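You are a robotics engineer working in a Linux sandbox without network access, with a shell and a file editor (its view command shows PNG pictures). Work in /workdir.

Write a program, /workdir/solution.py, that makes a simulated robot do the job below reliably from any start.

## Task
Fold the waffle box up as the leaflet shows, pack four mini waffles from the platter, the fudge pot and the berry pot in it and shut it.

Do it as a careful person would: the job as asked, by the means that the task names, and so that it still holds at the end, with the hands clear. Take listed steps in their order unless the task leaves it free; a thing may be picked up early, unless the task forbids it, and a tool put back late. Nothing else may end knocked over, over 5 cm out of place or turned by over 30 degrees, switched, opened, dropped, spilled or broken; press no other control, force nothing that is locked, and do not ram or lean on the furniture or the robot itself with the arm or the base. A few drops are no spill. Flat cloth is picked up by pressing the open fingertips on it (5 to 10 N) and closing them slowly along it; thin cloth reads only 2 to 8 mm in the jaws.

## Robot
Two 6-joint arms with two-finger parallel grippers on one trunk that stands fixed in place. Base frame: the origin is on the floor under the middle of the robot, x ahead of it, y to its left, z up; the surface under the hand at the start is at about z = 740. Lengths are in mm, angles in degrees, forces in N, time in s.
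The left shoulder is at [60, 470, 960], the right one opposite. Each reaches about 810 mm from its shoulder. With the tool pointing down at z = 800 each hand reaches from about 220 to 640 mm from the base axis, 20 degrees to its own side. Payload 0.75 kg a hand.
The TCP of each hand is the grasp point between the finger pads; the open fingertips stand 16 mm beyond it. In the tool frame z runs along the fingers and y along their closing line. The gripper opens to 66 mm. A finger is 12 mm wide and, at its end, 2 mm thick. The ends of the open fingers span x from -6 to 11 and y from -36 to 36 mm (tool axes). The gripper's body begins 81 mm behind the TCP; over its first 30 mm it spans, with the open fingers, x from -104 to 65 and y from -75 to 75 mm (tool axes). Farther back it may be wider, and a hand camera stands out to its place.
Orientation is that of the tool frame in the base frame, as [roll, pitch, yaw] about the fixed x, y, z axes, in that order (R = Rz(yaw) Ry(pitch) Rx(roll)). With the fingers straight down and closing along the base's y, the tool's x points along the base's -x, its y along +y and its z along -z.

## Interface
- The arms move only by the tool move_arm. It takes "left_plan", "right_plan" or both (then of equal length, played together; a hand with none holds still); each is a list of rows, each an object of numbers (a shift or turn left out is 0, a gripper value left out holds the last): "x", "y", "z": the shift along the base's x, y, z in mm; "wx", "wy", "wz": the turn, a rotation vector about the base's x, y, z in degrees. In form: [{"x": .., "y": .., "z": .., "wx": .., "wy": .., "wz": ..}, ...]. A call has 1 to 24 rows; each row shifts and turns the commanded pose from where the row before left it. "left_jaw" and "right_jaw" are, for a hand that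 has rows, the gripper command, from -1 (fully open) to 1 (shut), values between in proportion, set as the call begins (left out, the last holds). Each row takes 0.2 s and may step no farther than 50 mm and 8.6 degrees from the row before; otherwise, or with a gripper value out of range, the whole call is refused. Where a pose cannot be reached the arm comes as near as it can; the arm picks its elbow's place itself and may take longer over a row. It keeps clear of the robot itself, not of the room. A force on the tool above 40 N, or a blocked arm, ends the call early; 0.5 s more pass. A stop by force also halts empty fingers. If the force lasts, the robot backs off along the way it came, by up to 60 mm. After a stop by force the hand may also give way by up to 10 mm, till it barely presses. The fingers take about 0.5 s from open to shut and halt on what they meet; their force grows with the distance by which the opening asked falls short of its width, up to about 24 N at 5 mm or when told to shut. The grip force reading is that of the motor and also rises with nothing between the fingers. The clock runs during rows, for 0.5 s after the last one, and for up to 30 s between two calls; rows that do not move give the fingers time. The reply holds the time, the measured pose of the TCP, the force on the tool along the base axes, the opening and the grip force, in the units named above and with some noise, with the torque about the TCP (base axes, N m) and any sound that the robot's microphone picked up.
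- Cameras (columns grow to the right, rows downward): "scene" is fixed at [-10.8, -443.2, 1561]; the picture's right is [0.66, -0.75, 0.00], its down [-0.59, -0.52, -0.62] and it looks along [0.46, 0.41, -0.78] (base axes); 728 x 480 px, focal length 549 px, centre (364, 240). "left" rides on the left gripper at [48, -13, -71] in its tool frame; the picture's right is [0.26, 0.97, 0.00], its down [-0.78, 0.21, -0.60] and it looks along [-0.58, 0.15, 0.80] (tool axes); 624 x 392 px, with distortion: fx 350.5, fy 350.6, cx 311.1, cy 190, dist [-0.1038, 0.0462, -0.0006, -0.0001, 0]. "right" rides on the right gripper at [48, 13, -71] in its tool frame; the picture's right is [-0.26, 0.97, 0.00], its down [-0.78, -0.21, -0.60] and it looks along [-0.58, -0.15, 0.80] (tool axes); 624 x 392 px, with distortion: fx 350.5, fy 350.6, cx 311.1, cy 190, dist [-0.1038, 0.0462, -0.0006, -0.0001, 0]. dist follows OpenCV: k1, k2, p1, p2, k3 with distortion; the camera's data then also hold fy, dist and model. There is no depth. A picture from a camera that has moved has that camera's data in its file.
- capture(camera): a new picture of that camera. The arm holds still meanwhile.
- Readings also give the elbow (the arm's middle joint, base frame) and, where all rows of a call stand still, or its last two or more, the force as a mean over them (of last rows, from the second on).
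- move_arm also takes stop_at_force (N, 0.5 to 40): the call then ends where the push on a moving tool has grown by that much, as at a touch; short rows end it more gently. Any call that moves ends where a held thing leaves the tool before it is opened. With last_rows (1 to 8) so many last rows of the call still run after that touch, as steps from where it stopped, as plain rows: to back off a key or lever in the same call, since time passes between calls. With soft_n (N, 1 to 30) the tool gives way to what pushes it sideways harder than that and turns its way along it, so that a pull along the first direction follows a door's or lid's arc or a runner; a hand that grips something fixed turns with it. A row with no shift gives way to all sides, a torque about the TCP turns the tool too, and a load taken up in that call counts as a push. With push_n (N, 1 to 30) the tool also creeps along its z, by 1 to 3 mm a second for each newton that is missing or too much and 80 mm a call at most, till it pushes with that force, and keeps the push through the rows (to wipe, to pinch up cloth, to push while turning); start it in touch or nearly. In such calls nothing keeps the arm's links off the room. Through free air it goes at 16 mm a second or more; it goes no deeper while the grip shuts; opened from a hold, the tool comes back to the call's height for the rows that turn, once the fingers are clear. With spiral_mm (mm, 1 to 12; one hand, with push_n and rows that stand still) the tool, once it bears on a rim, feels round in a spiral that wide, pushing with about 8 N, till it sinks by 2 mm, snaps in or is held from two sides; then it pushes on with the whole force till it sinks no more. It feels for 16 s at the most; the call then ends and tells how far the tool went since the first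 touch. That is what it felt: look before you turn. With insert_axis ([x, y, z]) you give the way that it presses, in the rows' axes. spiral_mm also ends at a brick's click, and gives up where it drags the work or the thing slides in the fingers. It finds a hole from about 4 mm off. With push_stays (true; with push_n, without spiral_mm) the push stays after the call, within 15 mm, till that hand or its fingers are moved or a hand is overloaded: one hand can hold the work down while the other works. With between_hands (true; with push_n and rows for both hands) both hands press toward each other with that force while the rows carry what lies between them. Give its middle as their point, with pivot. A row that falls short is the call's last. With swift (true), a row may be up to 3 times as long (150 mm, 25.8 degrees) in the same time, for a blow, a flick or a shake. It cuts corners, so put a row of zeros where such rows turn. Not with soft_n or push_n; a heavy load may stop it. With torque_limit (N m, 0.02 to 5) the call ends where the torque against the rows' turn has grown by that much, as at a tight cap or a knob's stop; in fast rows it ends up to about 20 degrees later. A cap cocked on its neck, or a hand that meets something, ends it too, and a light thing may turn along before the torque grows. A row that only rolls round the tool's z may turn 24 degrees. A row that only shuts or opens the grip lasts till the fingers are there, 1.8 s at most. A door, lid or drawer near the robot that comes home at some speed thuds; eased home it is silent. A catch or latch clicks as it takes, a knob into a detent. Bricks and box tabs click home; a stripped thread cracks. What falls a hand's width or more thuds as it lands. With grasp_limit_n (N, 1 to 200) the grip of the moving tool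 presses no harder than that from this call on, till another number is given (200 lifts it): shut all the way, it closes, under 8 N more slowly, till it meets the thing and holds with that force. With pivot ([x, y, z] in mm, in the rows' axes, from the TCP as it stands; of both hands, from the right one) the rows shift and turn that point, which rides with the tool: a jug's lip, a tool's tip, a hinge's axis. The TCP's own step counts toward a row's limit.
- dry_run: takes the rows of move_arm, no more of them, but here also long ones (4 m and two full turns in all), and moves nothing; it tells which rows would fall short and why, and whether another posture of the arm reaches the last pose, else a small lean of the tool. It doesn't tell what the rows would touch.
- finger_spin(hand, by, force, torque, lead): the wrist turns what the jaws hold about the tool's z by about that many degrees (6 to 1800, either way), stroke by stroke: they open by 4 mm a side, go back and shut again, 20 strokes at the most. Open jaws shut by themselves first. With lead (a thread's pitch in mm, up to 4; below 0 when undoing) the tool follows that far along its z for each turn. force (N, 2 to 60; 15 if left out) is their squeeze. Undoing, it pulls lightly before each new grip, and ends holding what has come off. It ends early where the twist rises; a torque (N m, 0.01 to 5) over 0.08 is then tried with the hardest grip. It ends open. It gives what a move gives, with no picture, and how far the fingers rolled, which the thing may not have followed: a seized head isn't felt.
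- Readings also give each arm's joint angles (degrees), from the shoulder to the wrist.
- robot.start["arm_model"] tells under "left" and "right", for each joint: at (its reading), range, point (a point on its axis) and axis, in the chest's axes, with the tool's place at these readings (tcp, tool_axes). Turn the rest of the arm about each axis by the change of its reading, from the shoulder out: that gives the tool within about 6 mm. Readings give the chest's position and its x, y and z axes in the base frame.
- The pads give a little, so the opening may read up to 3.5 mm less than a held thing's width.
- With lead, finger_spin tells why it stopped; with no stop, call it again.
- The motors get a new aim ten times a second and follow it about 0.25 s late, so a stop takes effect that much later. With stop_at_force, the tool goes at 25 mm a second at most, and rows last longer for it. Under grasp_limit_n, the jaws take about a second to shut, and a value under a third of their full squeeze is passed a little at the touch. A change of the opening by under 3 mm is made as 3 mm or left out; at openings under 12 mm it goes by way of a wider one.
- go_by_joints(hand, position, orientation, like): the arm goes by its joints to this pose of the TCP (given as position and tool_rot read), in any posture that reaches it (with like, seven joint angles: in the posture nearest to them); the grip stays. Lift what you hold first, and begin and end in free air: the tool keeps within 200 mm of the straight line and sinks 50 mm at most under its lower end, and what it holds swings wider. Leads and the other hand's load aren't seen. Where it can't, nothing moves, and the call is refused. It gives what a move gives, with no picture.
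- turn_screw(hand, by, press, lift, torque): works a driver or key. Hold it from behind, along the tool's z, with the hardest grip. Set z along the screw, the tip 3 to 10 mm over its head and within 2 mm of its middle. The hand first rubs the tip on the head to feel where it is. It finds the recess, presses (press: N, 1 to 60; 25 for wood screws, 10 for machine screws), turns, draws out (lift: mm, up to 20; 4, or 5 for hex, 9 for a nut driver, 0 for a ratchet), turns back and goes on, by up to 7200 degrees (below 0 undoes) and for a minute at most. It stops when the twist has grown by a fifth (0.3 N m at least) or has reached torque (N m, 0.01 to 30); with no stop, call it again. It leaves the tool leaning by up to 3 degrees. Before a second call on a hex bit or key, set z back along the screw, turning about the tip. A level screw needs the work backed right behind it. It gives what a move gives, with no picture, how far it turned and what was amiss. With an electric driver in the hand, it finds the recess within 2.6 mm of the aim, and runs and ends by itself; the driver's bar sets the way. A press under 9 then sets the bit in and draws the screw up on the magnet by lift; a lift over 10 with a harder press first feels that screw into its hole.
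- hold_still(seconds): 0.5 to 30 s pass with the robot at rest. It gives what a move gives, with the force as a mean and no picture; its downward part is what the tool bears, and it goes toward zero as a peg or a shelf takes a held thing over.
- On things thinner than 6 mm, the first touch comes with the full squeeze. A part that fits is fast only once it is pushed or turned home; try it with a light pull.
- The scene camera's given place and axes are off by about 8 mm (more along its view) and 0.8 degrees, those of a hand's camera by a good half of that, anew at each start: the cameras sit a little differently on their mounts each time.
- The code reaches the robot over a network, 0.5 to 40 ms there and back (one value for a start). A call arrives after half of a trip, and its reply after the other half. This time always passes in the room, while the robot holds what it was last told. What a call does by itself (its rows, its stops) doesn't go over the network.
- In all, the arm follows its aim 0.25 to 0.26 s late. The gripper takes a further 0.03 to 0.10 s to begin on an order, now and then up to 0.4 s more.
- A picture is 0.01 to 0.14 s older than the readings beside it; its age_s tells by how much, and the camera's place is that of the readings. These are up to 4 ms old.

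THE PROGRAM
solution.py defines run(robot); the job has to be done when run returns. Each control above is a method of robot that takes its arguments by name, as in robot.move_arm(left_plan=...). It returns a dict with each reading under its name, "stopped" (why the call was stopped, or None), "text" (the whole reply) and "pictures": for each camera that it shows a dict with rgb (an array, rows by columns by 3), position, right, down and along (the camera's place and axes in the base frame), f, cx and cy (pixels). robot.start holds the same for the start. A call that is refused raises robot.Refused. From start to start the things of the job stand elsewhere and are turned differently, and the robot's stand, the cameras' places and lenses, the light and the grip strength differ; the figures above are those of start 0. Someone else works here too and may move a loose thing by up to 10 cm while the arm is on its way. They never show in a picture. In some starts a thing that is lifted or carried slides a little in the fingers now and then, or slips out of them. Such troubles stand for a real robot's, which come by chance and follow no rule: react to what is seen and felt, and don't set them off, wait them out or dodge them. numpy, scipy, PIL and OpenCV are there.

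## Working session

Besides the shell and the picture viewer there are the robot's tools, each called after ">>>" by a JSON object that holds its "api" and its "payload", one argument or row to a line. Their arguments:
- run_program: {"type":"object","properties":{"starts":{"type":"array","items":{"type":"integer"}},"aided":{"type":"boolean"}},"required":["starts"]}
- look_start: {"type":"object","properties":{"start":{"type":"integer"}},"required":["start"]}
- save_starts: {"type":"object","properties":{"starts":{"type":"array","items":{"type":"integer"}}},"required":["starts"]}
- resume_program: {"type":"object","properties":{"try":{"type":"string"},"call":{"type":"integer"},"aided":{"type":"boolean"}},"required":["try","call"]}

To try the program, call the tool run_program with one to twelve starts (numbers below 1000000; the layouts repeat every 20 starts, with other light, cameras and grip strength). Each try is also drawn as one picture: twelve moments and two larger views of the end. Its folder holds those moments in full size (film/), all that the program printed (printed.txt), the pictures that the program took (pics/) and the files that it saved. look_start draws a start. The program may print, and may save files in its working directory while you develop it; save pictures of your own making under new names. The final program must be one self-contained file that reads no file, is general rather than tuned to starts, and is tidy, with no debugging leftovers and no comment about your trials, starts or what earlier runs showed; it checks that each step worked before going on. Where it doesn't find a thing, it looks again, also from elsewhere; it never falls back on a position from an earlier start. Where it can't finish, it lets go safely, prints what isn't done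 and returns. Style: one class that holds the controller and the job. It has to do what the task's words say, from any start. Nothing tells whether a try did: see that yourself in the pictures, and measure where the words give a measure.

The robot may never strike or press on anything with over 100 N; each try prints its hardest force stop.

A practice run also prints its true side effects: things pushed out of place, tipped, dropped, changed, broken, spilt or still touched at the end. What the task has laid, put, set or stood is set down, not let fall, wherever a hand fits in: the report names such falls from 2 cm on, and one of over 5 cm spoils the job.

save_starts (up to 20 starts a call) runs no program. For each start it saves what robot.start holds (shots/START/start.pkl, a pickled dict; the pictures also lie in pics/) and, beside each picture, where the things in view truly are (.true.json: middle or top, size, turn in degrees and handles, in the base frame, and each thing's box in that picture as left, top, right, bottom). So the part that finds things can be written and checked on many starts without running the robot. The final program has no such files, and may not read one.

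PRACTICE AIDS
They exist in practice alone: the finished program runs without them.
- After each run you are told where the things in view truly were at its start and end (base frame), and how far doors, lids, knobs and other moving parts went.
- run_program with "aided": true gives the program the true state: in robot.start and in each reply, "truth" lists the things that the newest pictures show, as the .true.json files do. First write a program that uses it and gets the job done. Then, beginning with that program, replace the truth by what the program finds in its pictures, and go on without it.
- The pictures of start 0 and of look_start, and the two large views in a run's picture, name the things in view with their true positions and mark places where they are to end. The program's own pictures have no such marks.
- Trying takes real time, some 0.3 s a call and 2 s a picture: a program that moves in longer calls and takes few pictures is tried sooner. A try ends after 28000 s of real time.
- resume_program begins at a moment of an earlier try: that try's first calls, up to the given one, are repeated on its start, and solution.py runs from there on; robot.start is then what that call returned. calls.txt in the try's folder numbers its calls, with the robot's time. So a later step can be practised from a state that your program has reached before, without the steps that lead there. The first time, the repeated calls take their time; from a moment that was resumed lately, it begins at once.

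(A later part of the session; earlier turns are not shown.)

>>> {"api": "run_program", "payload": {
  "starts": [0,2,5,8,12,13,21,26],
  "aided": true
}}

```text
start 0: the program ran to its end; ended at 911 s after 484 calls; force stops 0; side effects: none; picture: runs/094_start0/film.png
truly, at the start (base frame, mm): waffle box middle [478.0, 57.0, 741.0], turned 1.0 degrees; mini waffle middle [482.0, -252.0, 758.0], turned -79.0 degrees; waffle box inside top [478.0, 59.0, 743.0], turned 1.0 degrees; mini waffle middle [417.0, -353.0, 758.0], turned -80.0 degrees; mini waffle middle [501.0, -334.0, 758.0], turned -74.0 degrees; mini waffle middle [398.0, -272.0, 758.0], turned -75.0 degrees; fudge pot middle [566.0, -233.0, 764.0], turned -68.0 degrees; berry pot middle [585.0, -315.0, 764.0], turned -88.0 degrees; waffle box left side middle [361.0, 55.0, 741.0], turned to 0.0 degrees (shut 90.0, open 0.0); waffle box left front ear middle [363.0, -67.0, 741.0], turned to -0.0 degrees (shut 90.0, open 0.0); waffle box left back ear middle [359.0, 177.0, 741.0], turned to 0.0 degrees (shut 90.0, open 0.0); waffle box front wall middle [480.0, -65.0, 741.0], turned to -0.0 degrees (shut 90.0, open 0.0); waffle box wall top middle [480.0, -94.0, 741.0], turned to -0.0 degrees (shut 90.0, open 0.0); waffle box back wall middle [476.0, 179.0, 741.0], turned to -0.0 degrees (shut 90.0, open 0.0); waffle box inner wall middle [481.0, -123.0, 741.0], turned to 0.0 degrees (shut 90.0, open 0.0); platter middle [490.0, -293.0, 744.0], turned -77.0 degrees
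truly, at the end (base frame, mm): waffle box middle [356.0, 52.0, 742.0], turned -8.0 degrees; mini waffle middle [482.0, -252.0, 758.0], turned -79.0 degrees; waffle box inside top [356.0, 53.0, 743.0], turned -8.0 degrees; mini waffle middle [417.0, -353.0, 758.0], turned -80.0 degrees; mini waffle middle [501.0, -334.0, 758.0], turned -74.0 degrees; mini waffle middle [398.0, -272.0, 758.0], turned -75.0 degrees; fudge pot middle [566.0, -233.0, 764.0], turned -68.0 degrees; berry pot middle [585.0, -315.0, 764.0], turned -88.0 degrees; waffle box lid flap middle [404.0, 400.0, 742.0], turned to 0.2 degrees (shut 90.0, open 0.0); waffle box left lid wing middle [283.0, 307.0, 742.0], turned to 0.1 degrees (shut 90.0, open 0.0); waffle box lid middle [389.0, 289.0, 741.0], turned to 0.2 degrees (shut 90.0, open 0.0); platter middle [490.0, -293.0, 744.0], turned -77.0 degrees; waffle box right lid wing middle [495.0, 277.0, 742.0], turned to 0.3 degrees (shut 90.0, open 0.0); waffle box left back ear middle [307.0, 154.0, 767.0], turned to 87.5 degrees (shut 90.0, open 0.0); waffle box back wall middle [373.0, 173.0, 742.0], turned to -0.2 degrees (shut 90.0, open 0.0); waffle box right back ear middle [467.0, 159.0, 767.0], turned to -6.7 degrees (shut 90.0, open 0.0)
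truly, parts that move: waffle box left side turns from 90 (shut) to 0 (open) degrees: 0 at the start, 0 to 143.6 on the way, 90.1 at the end; waffle box left front ear turns from 90 (shut) to 0 (open) degrees: -0 at the start, -16.8 to 146.9 on the way, 89.6 at the end; waffle box left back ear turns from 90 (shut) to 0 (open) degrees: 0 at the start, -17.1 to 146.6 on the way, 87.5 at the end; waffle box front wall turns from 90 (shut) to 0 (open) degrees: -0 at the start, -0.2 to 90.2 on the way, 89.4 at the end; waffle box wall top turns from 90 (shut) to 0 (open) degrees: -0 at the start, -0 to 98.1 on the way, 87.5 at the end; waffle box back wall turns from 90 (shut) to 0 (open) degrees: -0 at the start, -1.3 to 0.3 on the way, -0.2 at the end; waffle box inner wall turns from 90 (shut) to 0 (open) degrees: 0 at the start, -1.5 to 109.2 on the way, 91.7 at the end; waffle box left lid wing turns from 90 (shut) to 0 (open) degrees: 0 at the start, 0 to 0.2 on the way, 0.1 at the end
While trying to fold the near back ear in: the near back ear springs back too far.
While trying to fold the near back ear in: the left hand does not hold the card.
While trying to fold the near back ear in: the left hand does not hold the card.
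While trying to fold the near back ear in: the left hand does not hold the card.
GAVE UP 7 fold the near back ear in

start 2: the program ran to its end; ended at 1199 s after 556 calls; force stops 0; side effects: wx waffle is still touched; picture: runs/094_start2/film.png
truly, at the start (base frame, mm): waffle box middle [441.0, 104.0, 741.0], turned -8.0 degrees; mini waffle middle [466.0, -248.0, 758.0], turned -94.0 degrees; waffle box inside top [441.0, 106.0, 743.0], turned -8.0 degrees; mini waffle middle [378.0, -329.0, 758.0], turned -95.0 degrees; mini waffle middle [464.0, -332.0, 758.0], turned -89.0 degrees; mini waffle middle [381.0, -245.0, 758.0], turned -90.0 degrees; fudge pot middle [552.0, -251.0, 764.0], turned -83.0 degrees; berry pot middle [550.0, -335.0, 764.0], turned -103.0 degrees; platter middle [464.0, -290.0, 744.0], turned -92.0 degrees; waffle box left front ear middle [307.0, 0.0, 741.0], turned to -0.0 degrees (shut 90.0, open 0.0); waffle box left side middle [325.0, 121.0, 741.0], turned to 0.0 degrees (shut 90.0, open 0.0); waffle box front wall middle [423.0, -17.0, 741.0], turned to -0.0 degrees (shut 90.0, open 0.0); waffle box wall top middle [419.0, -45.0, 741.0], turned to -0.0 degrees (shut 90.0, open 0.0); waffle box inner wall middle [415.0, -74.0, 741.0], turned to 0.0 degrees (shut 90.0, open 0.0); waffle box left back ear middle [342.0, 241.0, 741.0], turned to 0.0 degrees (shut 90.0, open 0.0); waffle box right front ear middle [539.0, -34.0, 741.0], turned to -0.0 degrees (shut 90.0, open 0.0)
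truly, at the end (base frame, mm): waffle box middle [371.0, -29.0, 741.0], turned 4.0 degrees; mini waffle middle [379.0, -245.0, 817.0], turned -89.0 degrees; waffle box inside top [371.0, -28.0, 743.0], turned 4.0 degrees; mini waffle middle [378.0, -329.0, 758.0], turned -95.0 degrees; mini waffle middle [464.0, -332.0, 758.0], turned -89.0 degrees; fudge pot middle [552.0, -251.0, 764.0], turned -83.0 degrees; berry pot middle [550.0, -335.0, 764.0], turned -103.0 degrees; mini waffle middle [466.0, -248.0, 758.0], turned -94.0 degrees; waffle box wall top middle [377.0, -123.0, 793.0], turned to 88.5 degrees (shut 90.0, open 0.0); platter middle [464.0, -290.0, 744.0], turned -92.0 degrees; waffle box front wall middle [377.0, -126.0, 767.0], turned to 89.4 degrees (shut 90.0, open 0.0); waffle box inner wall middle [377.0, -119.0, 768.0], turned to 90.7 degrees (shut 90.0, open 0.0); waffle box lid flap middle [353.0, 252.0, 902.0], turned to 60.7 degrees (shut 90.0, open 0.0); waffle box left side middle [280.0, -35.0, 767.0], turned to 90.3 degrees (shut 90.0, open 0.0); waffle box right side middle [462.0, -24.0, 767.0], turned to 89.6 degrees (shut 90.0, open 0.0); waffle box lid middle [357.0, 181.0, 827.0], turned to -0.8 degrees (shut 90.0, open 0.0)
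truly, parts that move: waffle box left front ear turns from 90 (shut) to 0 (open) degrees: -0 at the start, -19.3 to 146.6 on the way, 89.6 at the end; waffle box left side turns from 90 (shut) to 0 (open) degrees: 0 at the start, 0 to 144.5 on the way, 90.3 at the end; waffle box front wall turns from 90 (shut) to 0 (open) degrees: -0 at the start, -0.2 to 90.6 on the way, 89.4 at the end; waffle box wall top turns from 90 (shut) to 0 (open) degrees: -0 at the start, -0 to 97.8 on the way, 88.5 at the end; waffle box inner wall turns from 90 (shut) to 0 (open) degrees: 0 at the start, -1.5 to 108.5 on the way, 90.7 at the end; waffle box left back ear turns from 90 (shut) to 0 (open) degrees: 0 at the start, -19.6 to 146.4 on the way, 87.4 at the end; waffle box right front ear turns from 90 (shut) to 0 (open) degrees: -0 at the start, -19.2 to 147.9 on the way, 89.6 at the end; waffle box left lid wing turns from 90 (shut) to 0 (open) degrees: 0 at the start, -0.7 to 150.9 on the way, 90.2 at the end
FAILED 13 pack the waffles and the pots ValueError('matmul: Input operand 1 does not have enough dimensions (has 0, gufunc core wi

start 5: the program ran to its end; ended at 656 s after 335 calls; force stops 0; side effects: none; picture: runs/094_start5/film.png
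truly, at the start (base frame, mm): waffle box middle [456.0, 29.0, 741.0], turned -1.0 degrees; mini waffle middle [456.0, -351.0, 758.0], turned -71.0 degrees; waffle box inside top [457.0, 31.0, 743.0], turned -1.0 degrees; mini waffle middle [433.0, -270.0, 758.0], turned -76.0 degrees; mini waffle middle [373.0, -375.0, 758.0], turned -77.0 degrees; mini waffle middle [350.0, -294.0, 758.0], turned -72.0 degrees; fudge pot middle [516.0, -247.0, 764.0], turned -65.0 degrees; berry pot middle [539.0, -327.0, 764.0], turned -85.0 degrees; waffle box left side middle [339.0, 31.0, 741.0], turned to 0.0 degrees (shut 90.0, open 0.0); waffle box left front ear middle [337.0, -91.0, 741.0], turned to -0.0 degrees (shut 90.0, open 0.0); waffle box front wall middle [454.0, -93.0, 741.0], turned to -0.0 degrees (shut 90.0, open 0.0); waffle box wall top middle [454.0, -122.0, 741.0], turned to -0.0 degrees (shut 90.0, open 0.0); waffle box left back ear middle [342.0, 153.0, 741.0], turned to 0.0 degrees (shut 90.0, open 0.0); platter middle [443.0, -311.0, 744.0], turned -74.0 degrees; waffle box inner wall middle [453.0, -150.0, 741.0], turned to 0.0 degrees (shut 90.0, open 0.0); waffle box back wall middle [459.0, 151.0, 741.0], turned to -0.0 degrees (shut 90.0, open 0.0)
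truly, at the end (base frame, mm): waffle box middle [359.0, 52.0, 741.0], turned -8.0 degrees; mini waffle middle [456.0, -351.0, 758.0], turned -71.0 degrees; waffle box inside top [360.0, 54.0, 743.0], turned -8.0 degrees; mini waffle middle [433.0, -270.0, 758.0], turned -76.0 degrees; mini waffle middle [373.0, -375.0, 758.0], turned -77.0 degrees; mini waffle middle [350.0, -294.0, 758.0], turned -72.0 degrees; fudge pot middle [516.0, -247.0, 764.0], turned -65.0 degrees; berry pot middle [539.0, -327.0, 764.0], turned -85.0 degrees; waffle box lid flap middle [410.0, 400.0, 742.0], turned to 0.3 degrees (shut 90.0, open 0.0); waffle box left lid wing middle [288.0, 308.0, 742.0], turned to 0.7 degrees (shut 90.0, open 0.0); waffle box lid middle [394.0, 289.0, 742.0], turned to -0.1 degrees (shut 90.0, open 0.0); platter middle [443.0, -311.0, 744.0], turned -74.0 degrees; waffle box left back ear middle [281.0, 186.0, 767.0], turned to -7.7 degrees (shut 90.0, open 0.0); waffle box right lid wing middle [500.0, 277.0, 742.0], turned to 0.4 degrees (shut 90.0, open 0.0); waffle box back wall middle [377.0, 173.0, 742.0], turned to 0.1 degrees (shut 90.0, open 0.0); waffle box right back ear middle [473.0, 158.0, 767.0], turned to -8.6 degrees (shut 90.0, open 0.0)
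truly, parts that move: waffle box left side turns from 90 (shut) to 0 (open) degrees: 0 at the start, 0 to 144.4 on the way, 86.3 at the end; waffle box left front ear turns from 90 (shut) to 0 (open) degrees: -0 at the start, -18.9 to 146.3 on the way, 87.4 at the end; waffle box front wall turns from 90 (shut) to 0 (open) degrees: -0 at the start, -0 to 0.4 on the way, 0.1 at the end; waffle box wall top turns from 90 (shut) to 0 (open) degrees: -0 at the start, -0 to 0.2 on the way, 0.1 at the end; waffle box left back ear turns from 90 (shut) to 0 (open) degrees: 0 at the start, -19.2 to 0.1 on the way, -7.7 at the end; waffle box inner wall turns from 90 (shut) to 0 (open) degrees: 0 at the start, 0 to 0.1 on the way, 0 at the end; waffle box back wall turns from 90 (shut) to 0 (open) degrees: -0 at the start, -0.2 to 0.4 on the way, 0.1 at the end; waffle box left lid wing turns from 90 (shut) to 0 (open) degrees: 0 at the start, 0 to 0.7 on the way, 0.7 at the end
While trying to fold the near front ear in: the near front ear springs back too far.
While trying to fold the near front ear in: the right hand does not hold the card.
While trying to fold the near front ear in: the right hand does not hold the card.
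While trying to fold the near front ear in: the right hand does not hold the card.
GAVE UP 4 fold the near front ear in

start 8: the program ran to its end; ended at 669 s after 413 calls; force stops 0; side effects: none; picture: runs/094_start8/film.png
truly, at the start (base frame, mm): waffle box middle [460.0, 90.0, 741.0], turned -9.0 degrees; mini waffle middle [465.0, -321.0, 758.0], turned -88.0 degrees; waffle box inside top [460.0, 91.0, 743.0], turned -9.0 degrees; mini waffle middle [381.0, -235.0, 758.0], turned -89.0 degrees; mini waffle middle [379.0, -319.0, 758.0], turned -94.0 degrees; mini waffle middle [467.0, -237.0, 758.0], turned -93.0 degrees; fudge pot middle [553.0, -238.0, 764.0], turned -82.0 degrees; berry pot middle [551.0, -322.0, 764.0], turned -102.0 degrees; waffle box left front ear middle [325.0, -13.0, 741.0], turned to -0.0 degrees (shut 90.0, open 0.0); waffle box left side middle [344.0, 108.0, 741.0], turned to 0.0 degrees (shut 90.0, open 0.0); waffle box front wall middle [441.0, -31.0, 741.0], turned to -0.0 degrees (shut 90.0, open 0.0); waffle box wall top middle [436.0, -60.0, 741.0], turned to -0.0 degrees (shut 90.0, open 0.0); waffle box inner wall middle [432.0, -88.0, 741.0], turned to 0.0 degrees (shut 90.0, open 0.0); waffle box left back ear middle [363.0, 228.0, 741.0], turned to 0.0 degrees (shut 90.0, open 0.0); waffle box right front ear middle [556.0, -49.0, 741.0], turned to -0.0 degrees (shut 90.0, open 0.0); platter middle [465.0, -279.0, 744.0], turned -91.0 degrees
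truly, at the end (base frame, mm): waffle box middle [362.0, 71.0, 741.0], turned 2.0 degrees; mini waffle middle [465.0, -321.0, 758.0], turned -88.0 degrees; waffle box inside top [362.0, 72.0, 743.0], turned 2.0 degrees; mini waffle middle [381.0, -235.0, 758.0], turned -89.0 degrees; mini waffle middle [379.0, -319.0, 758.0], turned -94.0 degrees; mini waffle middle [467.0, -237.0, 758.0], turned -93.0 degrees; fudge pot middle [553.0, -238.0, 764.0], turned -82.0 degrees; berry pot middle [551.0, -322.0, 764.0], turned -102.0 degrees; waffle box lid flap middle [351.0, 422.0, 742.0], turned to 0.5 degrees (shut 90.0, open 0.0); waffle box lid middle [354.0, 310.0, 741.0], turned to -0.0 degrees (shut 90.0, open 0.0); waffle box left lid wing middle [247.0, 310.0, 742.0], turned to 0.2 degrees (shut 90.0, open 0.0); waffle box right lid wing middle [461.0, 317.0, 742.0], turned to 0.5 degrees (shut 90.0, open 0.0); platter middle [465.0, -279.0, 744.0], turned -91.0 degrees; waffle box left back ear middle [261.0, 189.0, 767.0], turned to -6.8 degrees (shut 90.0, open 0.0); waffle box back wall middle [358.0, 193.0, 741.0], turned to 0.0 degrees (shut 90.0, open 0.0); waffle box right back ear middle [468.0, 196.0, 758.0], turned to 0.1 degrees (shut 90.0, open 0.0)
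truly, parts that move: waffle box left front ear turns from 90 (shut) to 0 (open) degrees: -0 at the start, -17.7 to -0 on the way, -6.5 at the end; waffle box left side turns from 90 (shut) to 0 (open) degrees: 0 at the start, 0 to 143.9 on the way, 84.8 at the end; waffle box front wall turns from 90 (shut) to 0 (open) degrees: -0 at the start, -0 to 0.4 on the way, -0 at the end; waffle box wall top turns from 90 (shut) to 0 (open) degrees: -0 at the start, -0 to 0.3 on the way, 0.3 at the end; waffle box inner wall turns from 90 (shut) to 0 (open) degrees: 0 at the start, 0 to 0.1 on the way, 0 at the end; waffle box left back ear turns from 90 (shut) to 0 (open) degrees: 0 at the start, -18.1 to 0.1 on the way, -6.8 at the end; waffle box right front ear turns from 90 (shut) to 0 (open) degrees: -0 at the start, -0 to 0.3 on the way, 0.1 at the end; waffle box left lid wing turns from 90 (shut) to 0 (open) degrees: 0 at the start, 0 to 0.2 on the way, 0.2 at the end
While trying to fold the near side up: the left hand does not hold the card.
While trying to fold the near side up: the left hand does not hold the card.
While trying to fold the far side up: the left hand does not hold the card.
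While trying to fold the far side up: the left hand does not hold the card.
While trying to fold the far side up: the left hand does not hold the card.
While trying to fold the far side up: the left hand does not hold the card.
GAVE UP 2 fold the far side up

start 12: the program ran to its end; ended at 1127 s after 538 calls; force stops 0; side effects: wx waffle is still touched; picture: runs/094_start12/film.png
truly, at the start (base frame, mm): waffle box middle [449.0, 68.0, 741.0], turned -27.0 degrees; mini waffle middle [426.0, -326.0, 758.0], turned -93.0 degrees; waffle box inside top [449.0, 70.0, 743.0], turned -27.0 degrees; mini waffle middle [341.0, -316.0, 758.0], turned -99.0 degrees; mini waffle middle [350.0, -233.0, 758.0], turned -94.0 degrees; mini waffle middle [435.0, -242.0, 758.0], turned -98.0 degrees; fudge pot middle [521.0, -252.0, 764.0], turned -87.0 degrees; berry pot middle [512.0, -335.0, 764.0], turned -107.0 degrees; platter middle [430.0, -284.0, 744.0], turned -96.0 degrees; waffle box left front ear middle [288.0, 13.0, 741.0], turned to -0.0 degrees (shut 90.0, open 0.0); waffle box left side middle [345.0, 122.0, 741.0], turned to 0.0 degrees (shut 90.0, open 0.0); waffle box front wall middle [393.0, -41.0, 741.0], turned to -0.0 degrees (shut 90.0, open 0.0); waffle box wall top middle [379.0, -66.0, 741.0], turned to -0.0 degrees (shut 90.0, open 0.0); waffle box inner wall middle [366.0, -92.0, 741.0], turned to 0.0 degrees (shut 90.0, open 0.0); waffle box right front ear middle [496.0, -94.0, 741.0], turned to -0.0 degrees (shut 90.0, open 0.0); waffle box left back ear middle [400.0, 230.0, 741.0], turned to 0.0 degrees (shut 90.0, open 0.0)
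truly, at the end (base frame, mm): waffle box middle [374.0, -30.0, 741.0], turned 3.0 degrees; mini waffle middle [349.0, -234.0, 818.0], turned -94.0 degrees; waffle box inside top [374.0, -28.0, 743.0], turned 3.0 degrees; mini waffle middle [341.0, -316.0, 758.0], turned -99.0 degrees; mini waffle middle [435.0, -242.0, 758.0], turned -98.0 degrees; fudge pot middle [521.0, -252.0, 764.0], turned -87.0 degrees; berry pot middle [512.0, -335.0, 764.0], turned -107.0 degrees; mini waffle middle [426.0, -326.0, 758.0], turned -93.0 degrees; waffle box wall top middle [379.0, -123.0, 793.0], turned to 88.8 degrees (shut 90.0, open 0.0); waffle box front wall middle [380.0, -127.0, 767.0], turned to 89.4 degrees (shut 90.0, open 0.0); platter middle [430.0, -284.0, 744.0], turned -96.0 degrees; waffle box inner wall middle [379.0, -119.0, 768.0], turned to 90.4 degrees (shut 90.0, open 0.0); waffle box lid flap middle [358.0, 255.0, 897.0], turned to 60.4 degrees (shut 90.0, open 0.0); waffle box left side middle [283.0, -35.0, 767.0], turned to 90.2 degrees (shut 90.0, open 0.0); waffle box right side middle [466.0, -25.0, 767.0], turned to 90.0 degrees (shut 90.0, open 0.0); waffle box lid middle [362.0, 183.0, 824.0], turned to -0.9 degrees (shut 90.0, open 0.0)
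truly, parts that move: waffle box left front ear turns from 90 (shut) to 0 (open) degrees: -0 at the start, -18.7 to 146.4 on the way, 89.6 at the end; waffle box left side turns from 90 (shut) to 0 (open) degrees: 0 at the start, 0 to 144.3 on the way, 90.2 at the end; waffle box front wall turns from 90 (shut) to 0 (open) degrees: -0 at the start, -0.2 to 90.6 on the way, 89.4 at the end; waffle box wall top turns from 90 (shut) to 0 (open) degrees: -0 at the start, -0 to 97.8 on the way, 88.8 at the end; waffle box inner wall turns from 90 (shut) to 0 (open) degrees: 0 at the start, -1.5 to 109 on the way, 90.4 at the end; waffle box right front ear turns from 90 (shut) to 0 (open) degrees: -0 at the start, -19 to 146.5 on the way, 89.6 at the end; waffle box left back ear turns from 90 (shut) to 0 (open) degrees: 0 at the start, -19 to 146.1 on the way, 87.2 at the end; waffle box left lid wing turns from 90 (shut) to 0 (open) degrees: 0 at the start, -0.8 to 149.7 on the way, 89.5 at the end
While trying to fold the far side up: the left hand does not hold the card.
FAILED 13 pack the waffles and the pots ValueError('matmul: Input operand 1 does not have enough dimensions (has 0, gufunc core wi

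start 13: the program ran to its end; ended at 1036 s after 475 calls; force stops 0; side effects: wx waffle is still touched; picture: runs/094_start13/film.png
truly, at the start (base frame, mm): waffle box middle [448.0, 97.0, 741.0], turned -8.0 degrees; mini waffle middle [378.0, -224.0, 758.0], turned -106.0 degrees; waffle box inside top [449.0, 99.0, 743.0], turned -8.0 degrees; mini waffle middle [460.0, -250.0, 758.0], turned -110.0 degrees; mini waffle middle [352.0, -304.0, 758.0], turned -111.0 degrees; mini waffle middle [434.0, -330.0, 758.0], turned -105.0 degrees; fudge pot middle [542.0, -277.0, 764.0], turned -99.0 degrees; berry pot middle [516.0, -357.0, 764.0], turned -119.0 degrees; waffle box left front ear middle [316.0, -9.0, 741.0], turned to -0.0 degrees (shut 90.0, open 0.0); waffle box front wall middle [432.0, -24.0, 741.0], turned to -0.0 degrees (shut 90.0, open 0.0); waffle box wall top middle [429.0, -53.0, 741.0], turned to -0.0 degrees (shut 90.0, open 0.0); waffle box inner wall middle [425.0, -81.0, 741.0], turned to 0.0 degrees (shut 90.0, open 0.0); waffle box left side middle [332.0, 112.0, 741.0], turned to 0.0 degrees (shut 90.0, open 0.0); platter middle [446.0, -290.0, 744.0], turned -108.0 degrees; waffle box right front ear middle [548.0, -40.0, 741.0], turned to -0.0 degrees (shut 90.0, open 0.0); waffle box right side middle [565.0, 81.0, 741.0], turned to 0.0 degrees (shut 90.0, open 0.0)
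truly, at the end (base frame, mm): waffle box middle [370.0, -27.0, 741.0], turned 3.0 degrees; mini waffle middle [378.0, -227.0, 815.0], turned -106.0 degrees; waffle box inside top [370.0, -25.0, 743.0], turned 3.0 degrees; mini waffle middle [460.0, -250.0, 758.0], turned -110.0 degrees; mini waffle middle [352.0, -304.0, 758.0], turned -111.0 degrees; mini waffle middle [434.0, -330.0, 758.0], turned -105.0 degrees; fudge pot middle [542.0, -277.0, 764.0], turned -99.0 degrees; berry pot middle [516.0, -357.0, 764.0], turned -119.0 degrees; waffle box wall top middle [376.0, -121.0, 793.0], turned to 85.0 degrees (shut 90.0, open 0.0); waffle box front wall middle [376.0, -124.0, 767.0], turned to 89.5 degrees (shut 90.0, open 0.0); waffle box inner wall middle [375.0, -117.0, 768.0], turned to 94.1 degrees (shut 90.0, open 0.0); platter middle [446.0, -290.0, 744.0], turned -108.0 degrees; waffle box lid flap middle [355.0, 255.0, 901.0], turned to 61.1 degrees (shut 90.0, open 0.0); waffle box left side middle [279.0, -32.0, 767.0], turned to 90.1 degrees (shut 90.0, open 0.0); waffle box right side middle [462.0, -22.0, 767.0], turned to 89.5 degrees (shut 90.0, open 0.0); waffle box lid middle [359.0, 184.0, 826.0], turned to -0.8 degrees (shut 90.0, open 0.0)
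truly, parts that move: waffle box left front ear turns from 90 (shut) to 0 (open) degrees: -0 at the start, -16 to 146.3 on the way, 89.6 at the end; waffle box front wall turns from 90 (shut) to 0 (open) degrees: -0 at the start, -0.2 to 90.7 on the way, 89.5 at the end; waffle box wall top turns from 90 (shut) to 0 (open) degrees: -0 at the start, -0 to 98.4 on the way, 85 at the end; waffle box inner wall turns from 90 (shut) to 0 (open) degrees: 0 at the start, -1.5 to 108.4 on the way, 94.1 at the end; waffle box left side turns from 90 (shut) to 0 (open) degrees: 0 at the start, 0 to 143.3 on the way, 90.1 at the end; waffle box right front ear turns from 90 (shut) to 0 (open) degrees: -0 at the start, -19.6 to 147 on the way, 89.6 at the end; waffle box right side turns from 90 (shut) to 0 (open) degrees: 0 at the start, 0 to 144.6 on the way, 89.5 at the end; waffle box left lid wing turns from 90 (shut) to 0 (open) degrees: 0 at the start, -1 to 150.3 on the way, 89.9 at the end
FAILED 13 pack the waffles and the pots ValueError('matmul: Input operand 1 does not have enough dimensions (has 0, gufunc core wi

start 21: the program ran to its end; ended at 1224 s after 579 calls; force stops 0; side effects: wx waffle is still touched; picture: runs/094_start21/film.png
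truly, at the start (base frame, mm): waffle box middle [486.0, 53.0, 741.0], turned -7.0 degrees; mini waffle middle [416.0, -368.0, 758.0], turned -79.0 degrees; waffle box inside top [486.0, 55.0, 743.0], turned -7.0 degrees; mini waffle middle [479.0, -266.0, 758.0], turned -78.0 degrees; mini waffle middle [499.0, -348.0, 758.0], turned -73.0 degrees; mini waffle middle [395.0, -287.0, 758.0], turned -74.0 degrees; fudge pot middle [562.0, -245.0, 764.0], turned -67.0 degrees; berry pot middle [582.0, -327.0, 764.0], turned -87.0 degrees; waffle box left side middle [369.0, 66.0, 741.0], turned to 0.0 degrees (shut 90.0, open 0.0); waffle box left front ear middle [355.0, -55.0, 741.0], turned to -0.0 degrees (shut 90.0, open 0.0); platter middle [488.0, -307.0, 744.0], turned -76.0 degrees; waffle box left back ear middle [383.0, 187.0, 741.0], turned to 0.0 degrees (shut 90.0, open 0.0); waffle box front wall middle [472.0, -69.0, 741.0], turned to -0.0 degrees (shut 90.0, open 0.0); waffle box wall top middle [468.0, -97.0, 741.0], turned to -0.0 degrees (shut 90.0, open 0.0); waffle box inner wall middle [465.0, -126.0, 741.0], turned to 0.0 degrees (shut 90.0, open 0.0); waffle box back wall middle [500.0, 174.0, 741.0], turned to -0.0 degrees (shut 90.0, open 0.0)
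truly, at the end (base frame, mm): waffle box middle [374.0, -26.0, 741.0], turned 3.0 degrees; mini waffle middle [395.0, -287.0, 815.0], turned -74.0 degrees; waffle box inside top [374.0, -25.0, 743.0], turned 3.0 degrees; mini waffle middle [479.0, -266.0, 758.0], turned -78.0 degrees; mini waffle middle [499.0, -348.0, 758.0], turned -73.0 degrees; mini waffle middle [416.0, -368.0, 758.0], turned -79.0 degrees; fudge pot middle [562.0, -245.0, 764.0], turned -67.0 degrees; berry pot middle [582.0, -327.0, 764.0], turned -87.0 degrees; platter middle [488.0, -307.0, 744.0], turned -76.0 degrees; waffle box lid flap middle [360.0, 255.0, 902.0], turned to 60.7 degrees (shut 90.0, open 0.0); waffle box wall top middle [378.0, -120.0, 793.0], turned to 85.3 degrees (shut 90.0, open 0.0); waffle box front wall middle [378.0, -123.0, 767.0], turned to 89.5 degrees (shut 90.0, open 0.0); waffle box inner wall middle [378.0, -116.0, 768.0], turned to 93.9 degrees (shut 90.0, open 0.0); waffle box lid middle [363.0, 185.0, 827.0], turned to -0.6 degrees (shut 90.0, open 0.0); waffle box left lid wing middle [277.0, 171.0, 845.0], turned to 90.1 degrees (shut 90.0, open 0.0); waffle box right side middle [465.0, -22.0, 767.0], turned to 89.3 degrees (shut 90.0, open 0.0)
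truly, parts that move: waffle box left side turns from 90 (shut) to 0 (open) degrees: 0 at the start, 0 to 143.9 on the way, 89.9 at the end; waffle box left front ear turns from 90 (shut) to 0 (open) degrees: -0 at the start, -17.8 to 146 on the way, 89.6 at the end; waffle box left back ear turns from 90 (shut) to 0 (open) degrees: 0 at the start, -18.1 to 146.5 on the way, 87.4 at the end; waffle box front wall turns from 90 (shut) to 0 (open) degrees: -0 at the start, -0.2 to 90.7 on the way, 89.5 at the end; waffle box wall top turns from 90 (shut) to 0 (open) degrees: -0 at the start, -0 to 98.4 on the way, 85.3 at the end; waffle box inner wall turns from 90 (shut) to 0 (open) degrees: 0 at the start, -1.4 to 110.2 on the way, 93.9 at the end; waffle box back wall turns from 90 (shut) to 0 (open) degrees: -0 at the start, -1.2 to 37 on the way, 37 at the end; waffle box left lid wing turns from 90 (shut) to 0 (open) degrees: 0 at the start, -1.1 to 150.7 on the way, 90.1 at the end
While trying to fold the far side up: the left hand does not hold the card.
FAILED 13 pack the waffles and the pots ValueError('matmul: Input operand 1 does not have enough dimensions (has 0, gufunc core wi

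start 26: the program ran to its end; ended at 989 s after 538 calls; force stops 0; side effects: none; picture: runs/094_start26/film.png
truly, at the start (base frame, mm): waffle box middle [442.0, 42.0, 741.0], turned -23.0 degrees; mini waffle middle [461.0, -344.0, 758.0], turned -81.0 degrees; waffle box inside top [443.0, 44.0, 743.0], turned -23.0 degrees; mini waffle middle [376.0, -353.0, 758.0], turned -87.0 degrees; mini waffle middle [452.0, -260.0, 758.0], turned -86.0 degrees; mini waffle middle [366.0, -270.0, 758.0], turned -82.0 degrees; fudge pot middle [537.0, -251.0, 764.0], turned -75.0 degrees; berry pot middle [547.0, -334.0, 764.0], turned -95.0 degrees; platter middle [456.0, -302.0, 744.0], turned -84.0 degrees; waffle box left front ear middle [287.0, -25.0, 741.0], turned to -0.0 degrees (shut 90.0, open 0.0); waffle box left side middle [334.0, 88.0, 741.0], turned to 0.0 degrees (shut 90.0, open 0.0); waffle box inner wall middle [372.0, -123.0, 741.0], turned to 0.0 degrees (shut 90.0, open 0.0); waffle box front wall middle [394.0, -70.0, 741.0], turned to -0.0 degrees (shut 90.0, open 0.0); waffle box wall top middle [383.0, -97.0, 741.0], turned to -0.0 degrees (shut 90.0, open 0.0); waffle box left back ear middle [381.0, 200.0, 741.0], turned to 0.0 degrees (shut 90.0, open 0.0); waffle box right front ear middle [502.0, -116.0, 741.0], turned to -0.0 degrees (shut 90.0, open 0.0)
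truly, at the end (base frame, mm): waffle box middle [362.0, 53.0, 742.0], turned -7.0 degrees; mini waffle middle [461.0, -344.0, 758.0], turned -81.0 degrees; waffle box inside top [362.0, 55.0, 743.0], turned -7.0 degrees; mini waffle middle [376.0, -353.0, 758.0], turned -87.0 degrees; mini waffle middle [452.0, -260.0, 758.0], turned -86.0 degrees; mini waffle middle [366.0, -270.0, 758.0], turned -82.0 degrees; fudge pot middle [537.0, -251.0, 764.0], turned -75.0 degrees; berry pot middle [547.0, -334.0, 764.0], turned -95.0 degrees; waffle box lid flap middle [403.0, 403.0, 742.0], turned to 0.2 degrees (shut 90.0, open 0.0); waffle box left lid wing middle [284.0, 307.0, 742.0], turned to 0.1 degrees (shut 90.0, open 0.0); waffle box lid middle [389.0, 291.0, 741.0], turned to 0.1 degrees (shut 90.0, open 0.0); platter middle [456.0, -302.0, 744.0], turned -84.0 degrees; waffle box right lid wing middle [496.0, 282.0, 742.0], turned to 0.2 degrees (shut 90.0, open 0.0); waffle box left back ear middle [310.0, 154.0, 767.0], turned to 87.3 degrees (shut 90.0, open 0.0); waffle box back wall middle [376.0, 175.0, 742.0], turned to -0.1 degrees (shut 90.0, open 0.0); waffle box right back ear middle [471.0, 163.0, 767.0], turned to -7.7 degrees (shut 90.0, open 0.0)
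truly, parts that move: waffle box left front ear turns from 90 (shut) to 0 (open) degrees: -0 at the start, -17.4 to 146.8 on the way, 89.6 at the end; waffle box left side turns from 90 (shut) to 0 (open) degrees: 0 at the start, 0 to 143.8 on the way, 90.4 at the end; waffle box inner wall turns from 90 (shut) to 0 (open) degrees: 0 at the start, -1.5 to 108.7 on the way, 94.6 at the end; waffle box front wall turns from 90 (shut) to 0 (open) degrees: -0 at the start, -0.2 to 90.6 on the way, 89.5 at the end; waffle box wall top turns from 90 (shut) to 0 (open) degrees: -0 at the start, -0 to 97.5 on the way, 84.5 at the end; waffle box left back ear turns from 90 (shut) to 0 (open) degrees: 0 at the start, -17.8 to 146.6 on the way, 87.3 at the end; waffle box right front ear turns from 90 (shut) to 0 (open) degrees: -0 at the start, -18.9 to 146 on the way, 89.6 at the end; waffle box left lid wing turns from 90 (shut) to 0 (open) degrees: 0 at the start, 0 to 0.2 on the way, 0.1 at the end
While trying to fold the near side up: the left hand does not hold the card.
While trying to fold the near back ear in: the near back ear springs back too far.
While trying to fold the near back ear in: the left hand does not hold the card.
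While trying to fold the near back ear in: the left hand does not hold the card.
While trying to fold the near back ear in: the left hand does not hold the card.
GAVE UP 7 fold the near back ear in
```

```bash
cd /workdir && ls src dev && wc -l src/*.py
```

```text
dev:
__pycache__
boxmodel.py
build.py
cam.py
ctl.py
exp.py
fit.py
g0.py
g1.py
g2.py
g3.py
hooks.py
lib.py
mont.py
off.py
plot.py
rc.py
reach.py
seq_front.py
t1.py
t10.py
t11.py
t12.py
t13.py
t14.py
t2.py
t3.py
t4.py
t5.py
t6.py
t7.py
t8.py
t9.py
trial.py
u1.py
u10.py
u11.py
u2.py
u3.py
u4.py
u5.py
u6.py
u7.py
u8.py
u9.py
v1.py
v2.py
w1.py
w2.py
w3.py

src:
a_base.py
b_box.py
c_goods.py
d_poses.py
e_ctl.py
f_fold.py
g_pack.py
h_run.py
z_main.py
  152 src/a_base.py
  283 src/b_box.py
  119 src/c_goods.py
  130 src/d_poses.py
  290 src/e_ctl.py
  375 src/f_fold.py
  168 src/g_pack.py
   72 src/h_run.py
    4 src/z_main.py
 1593 total
```

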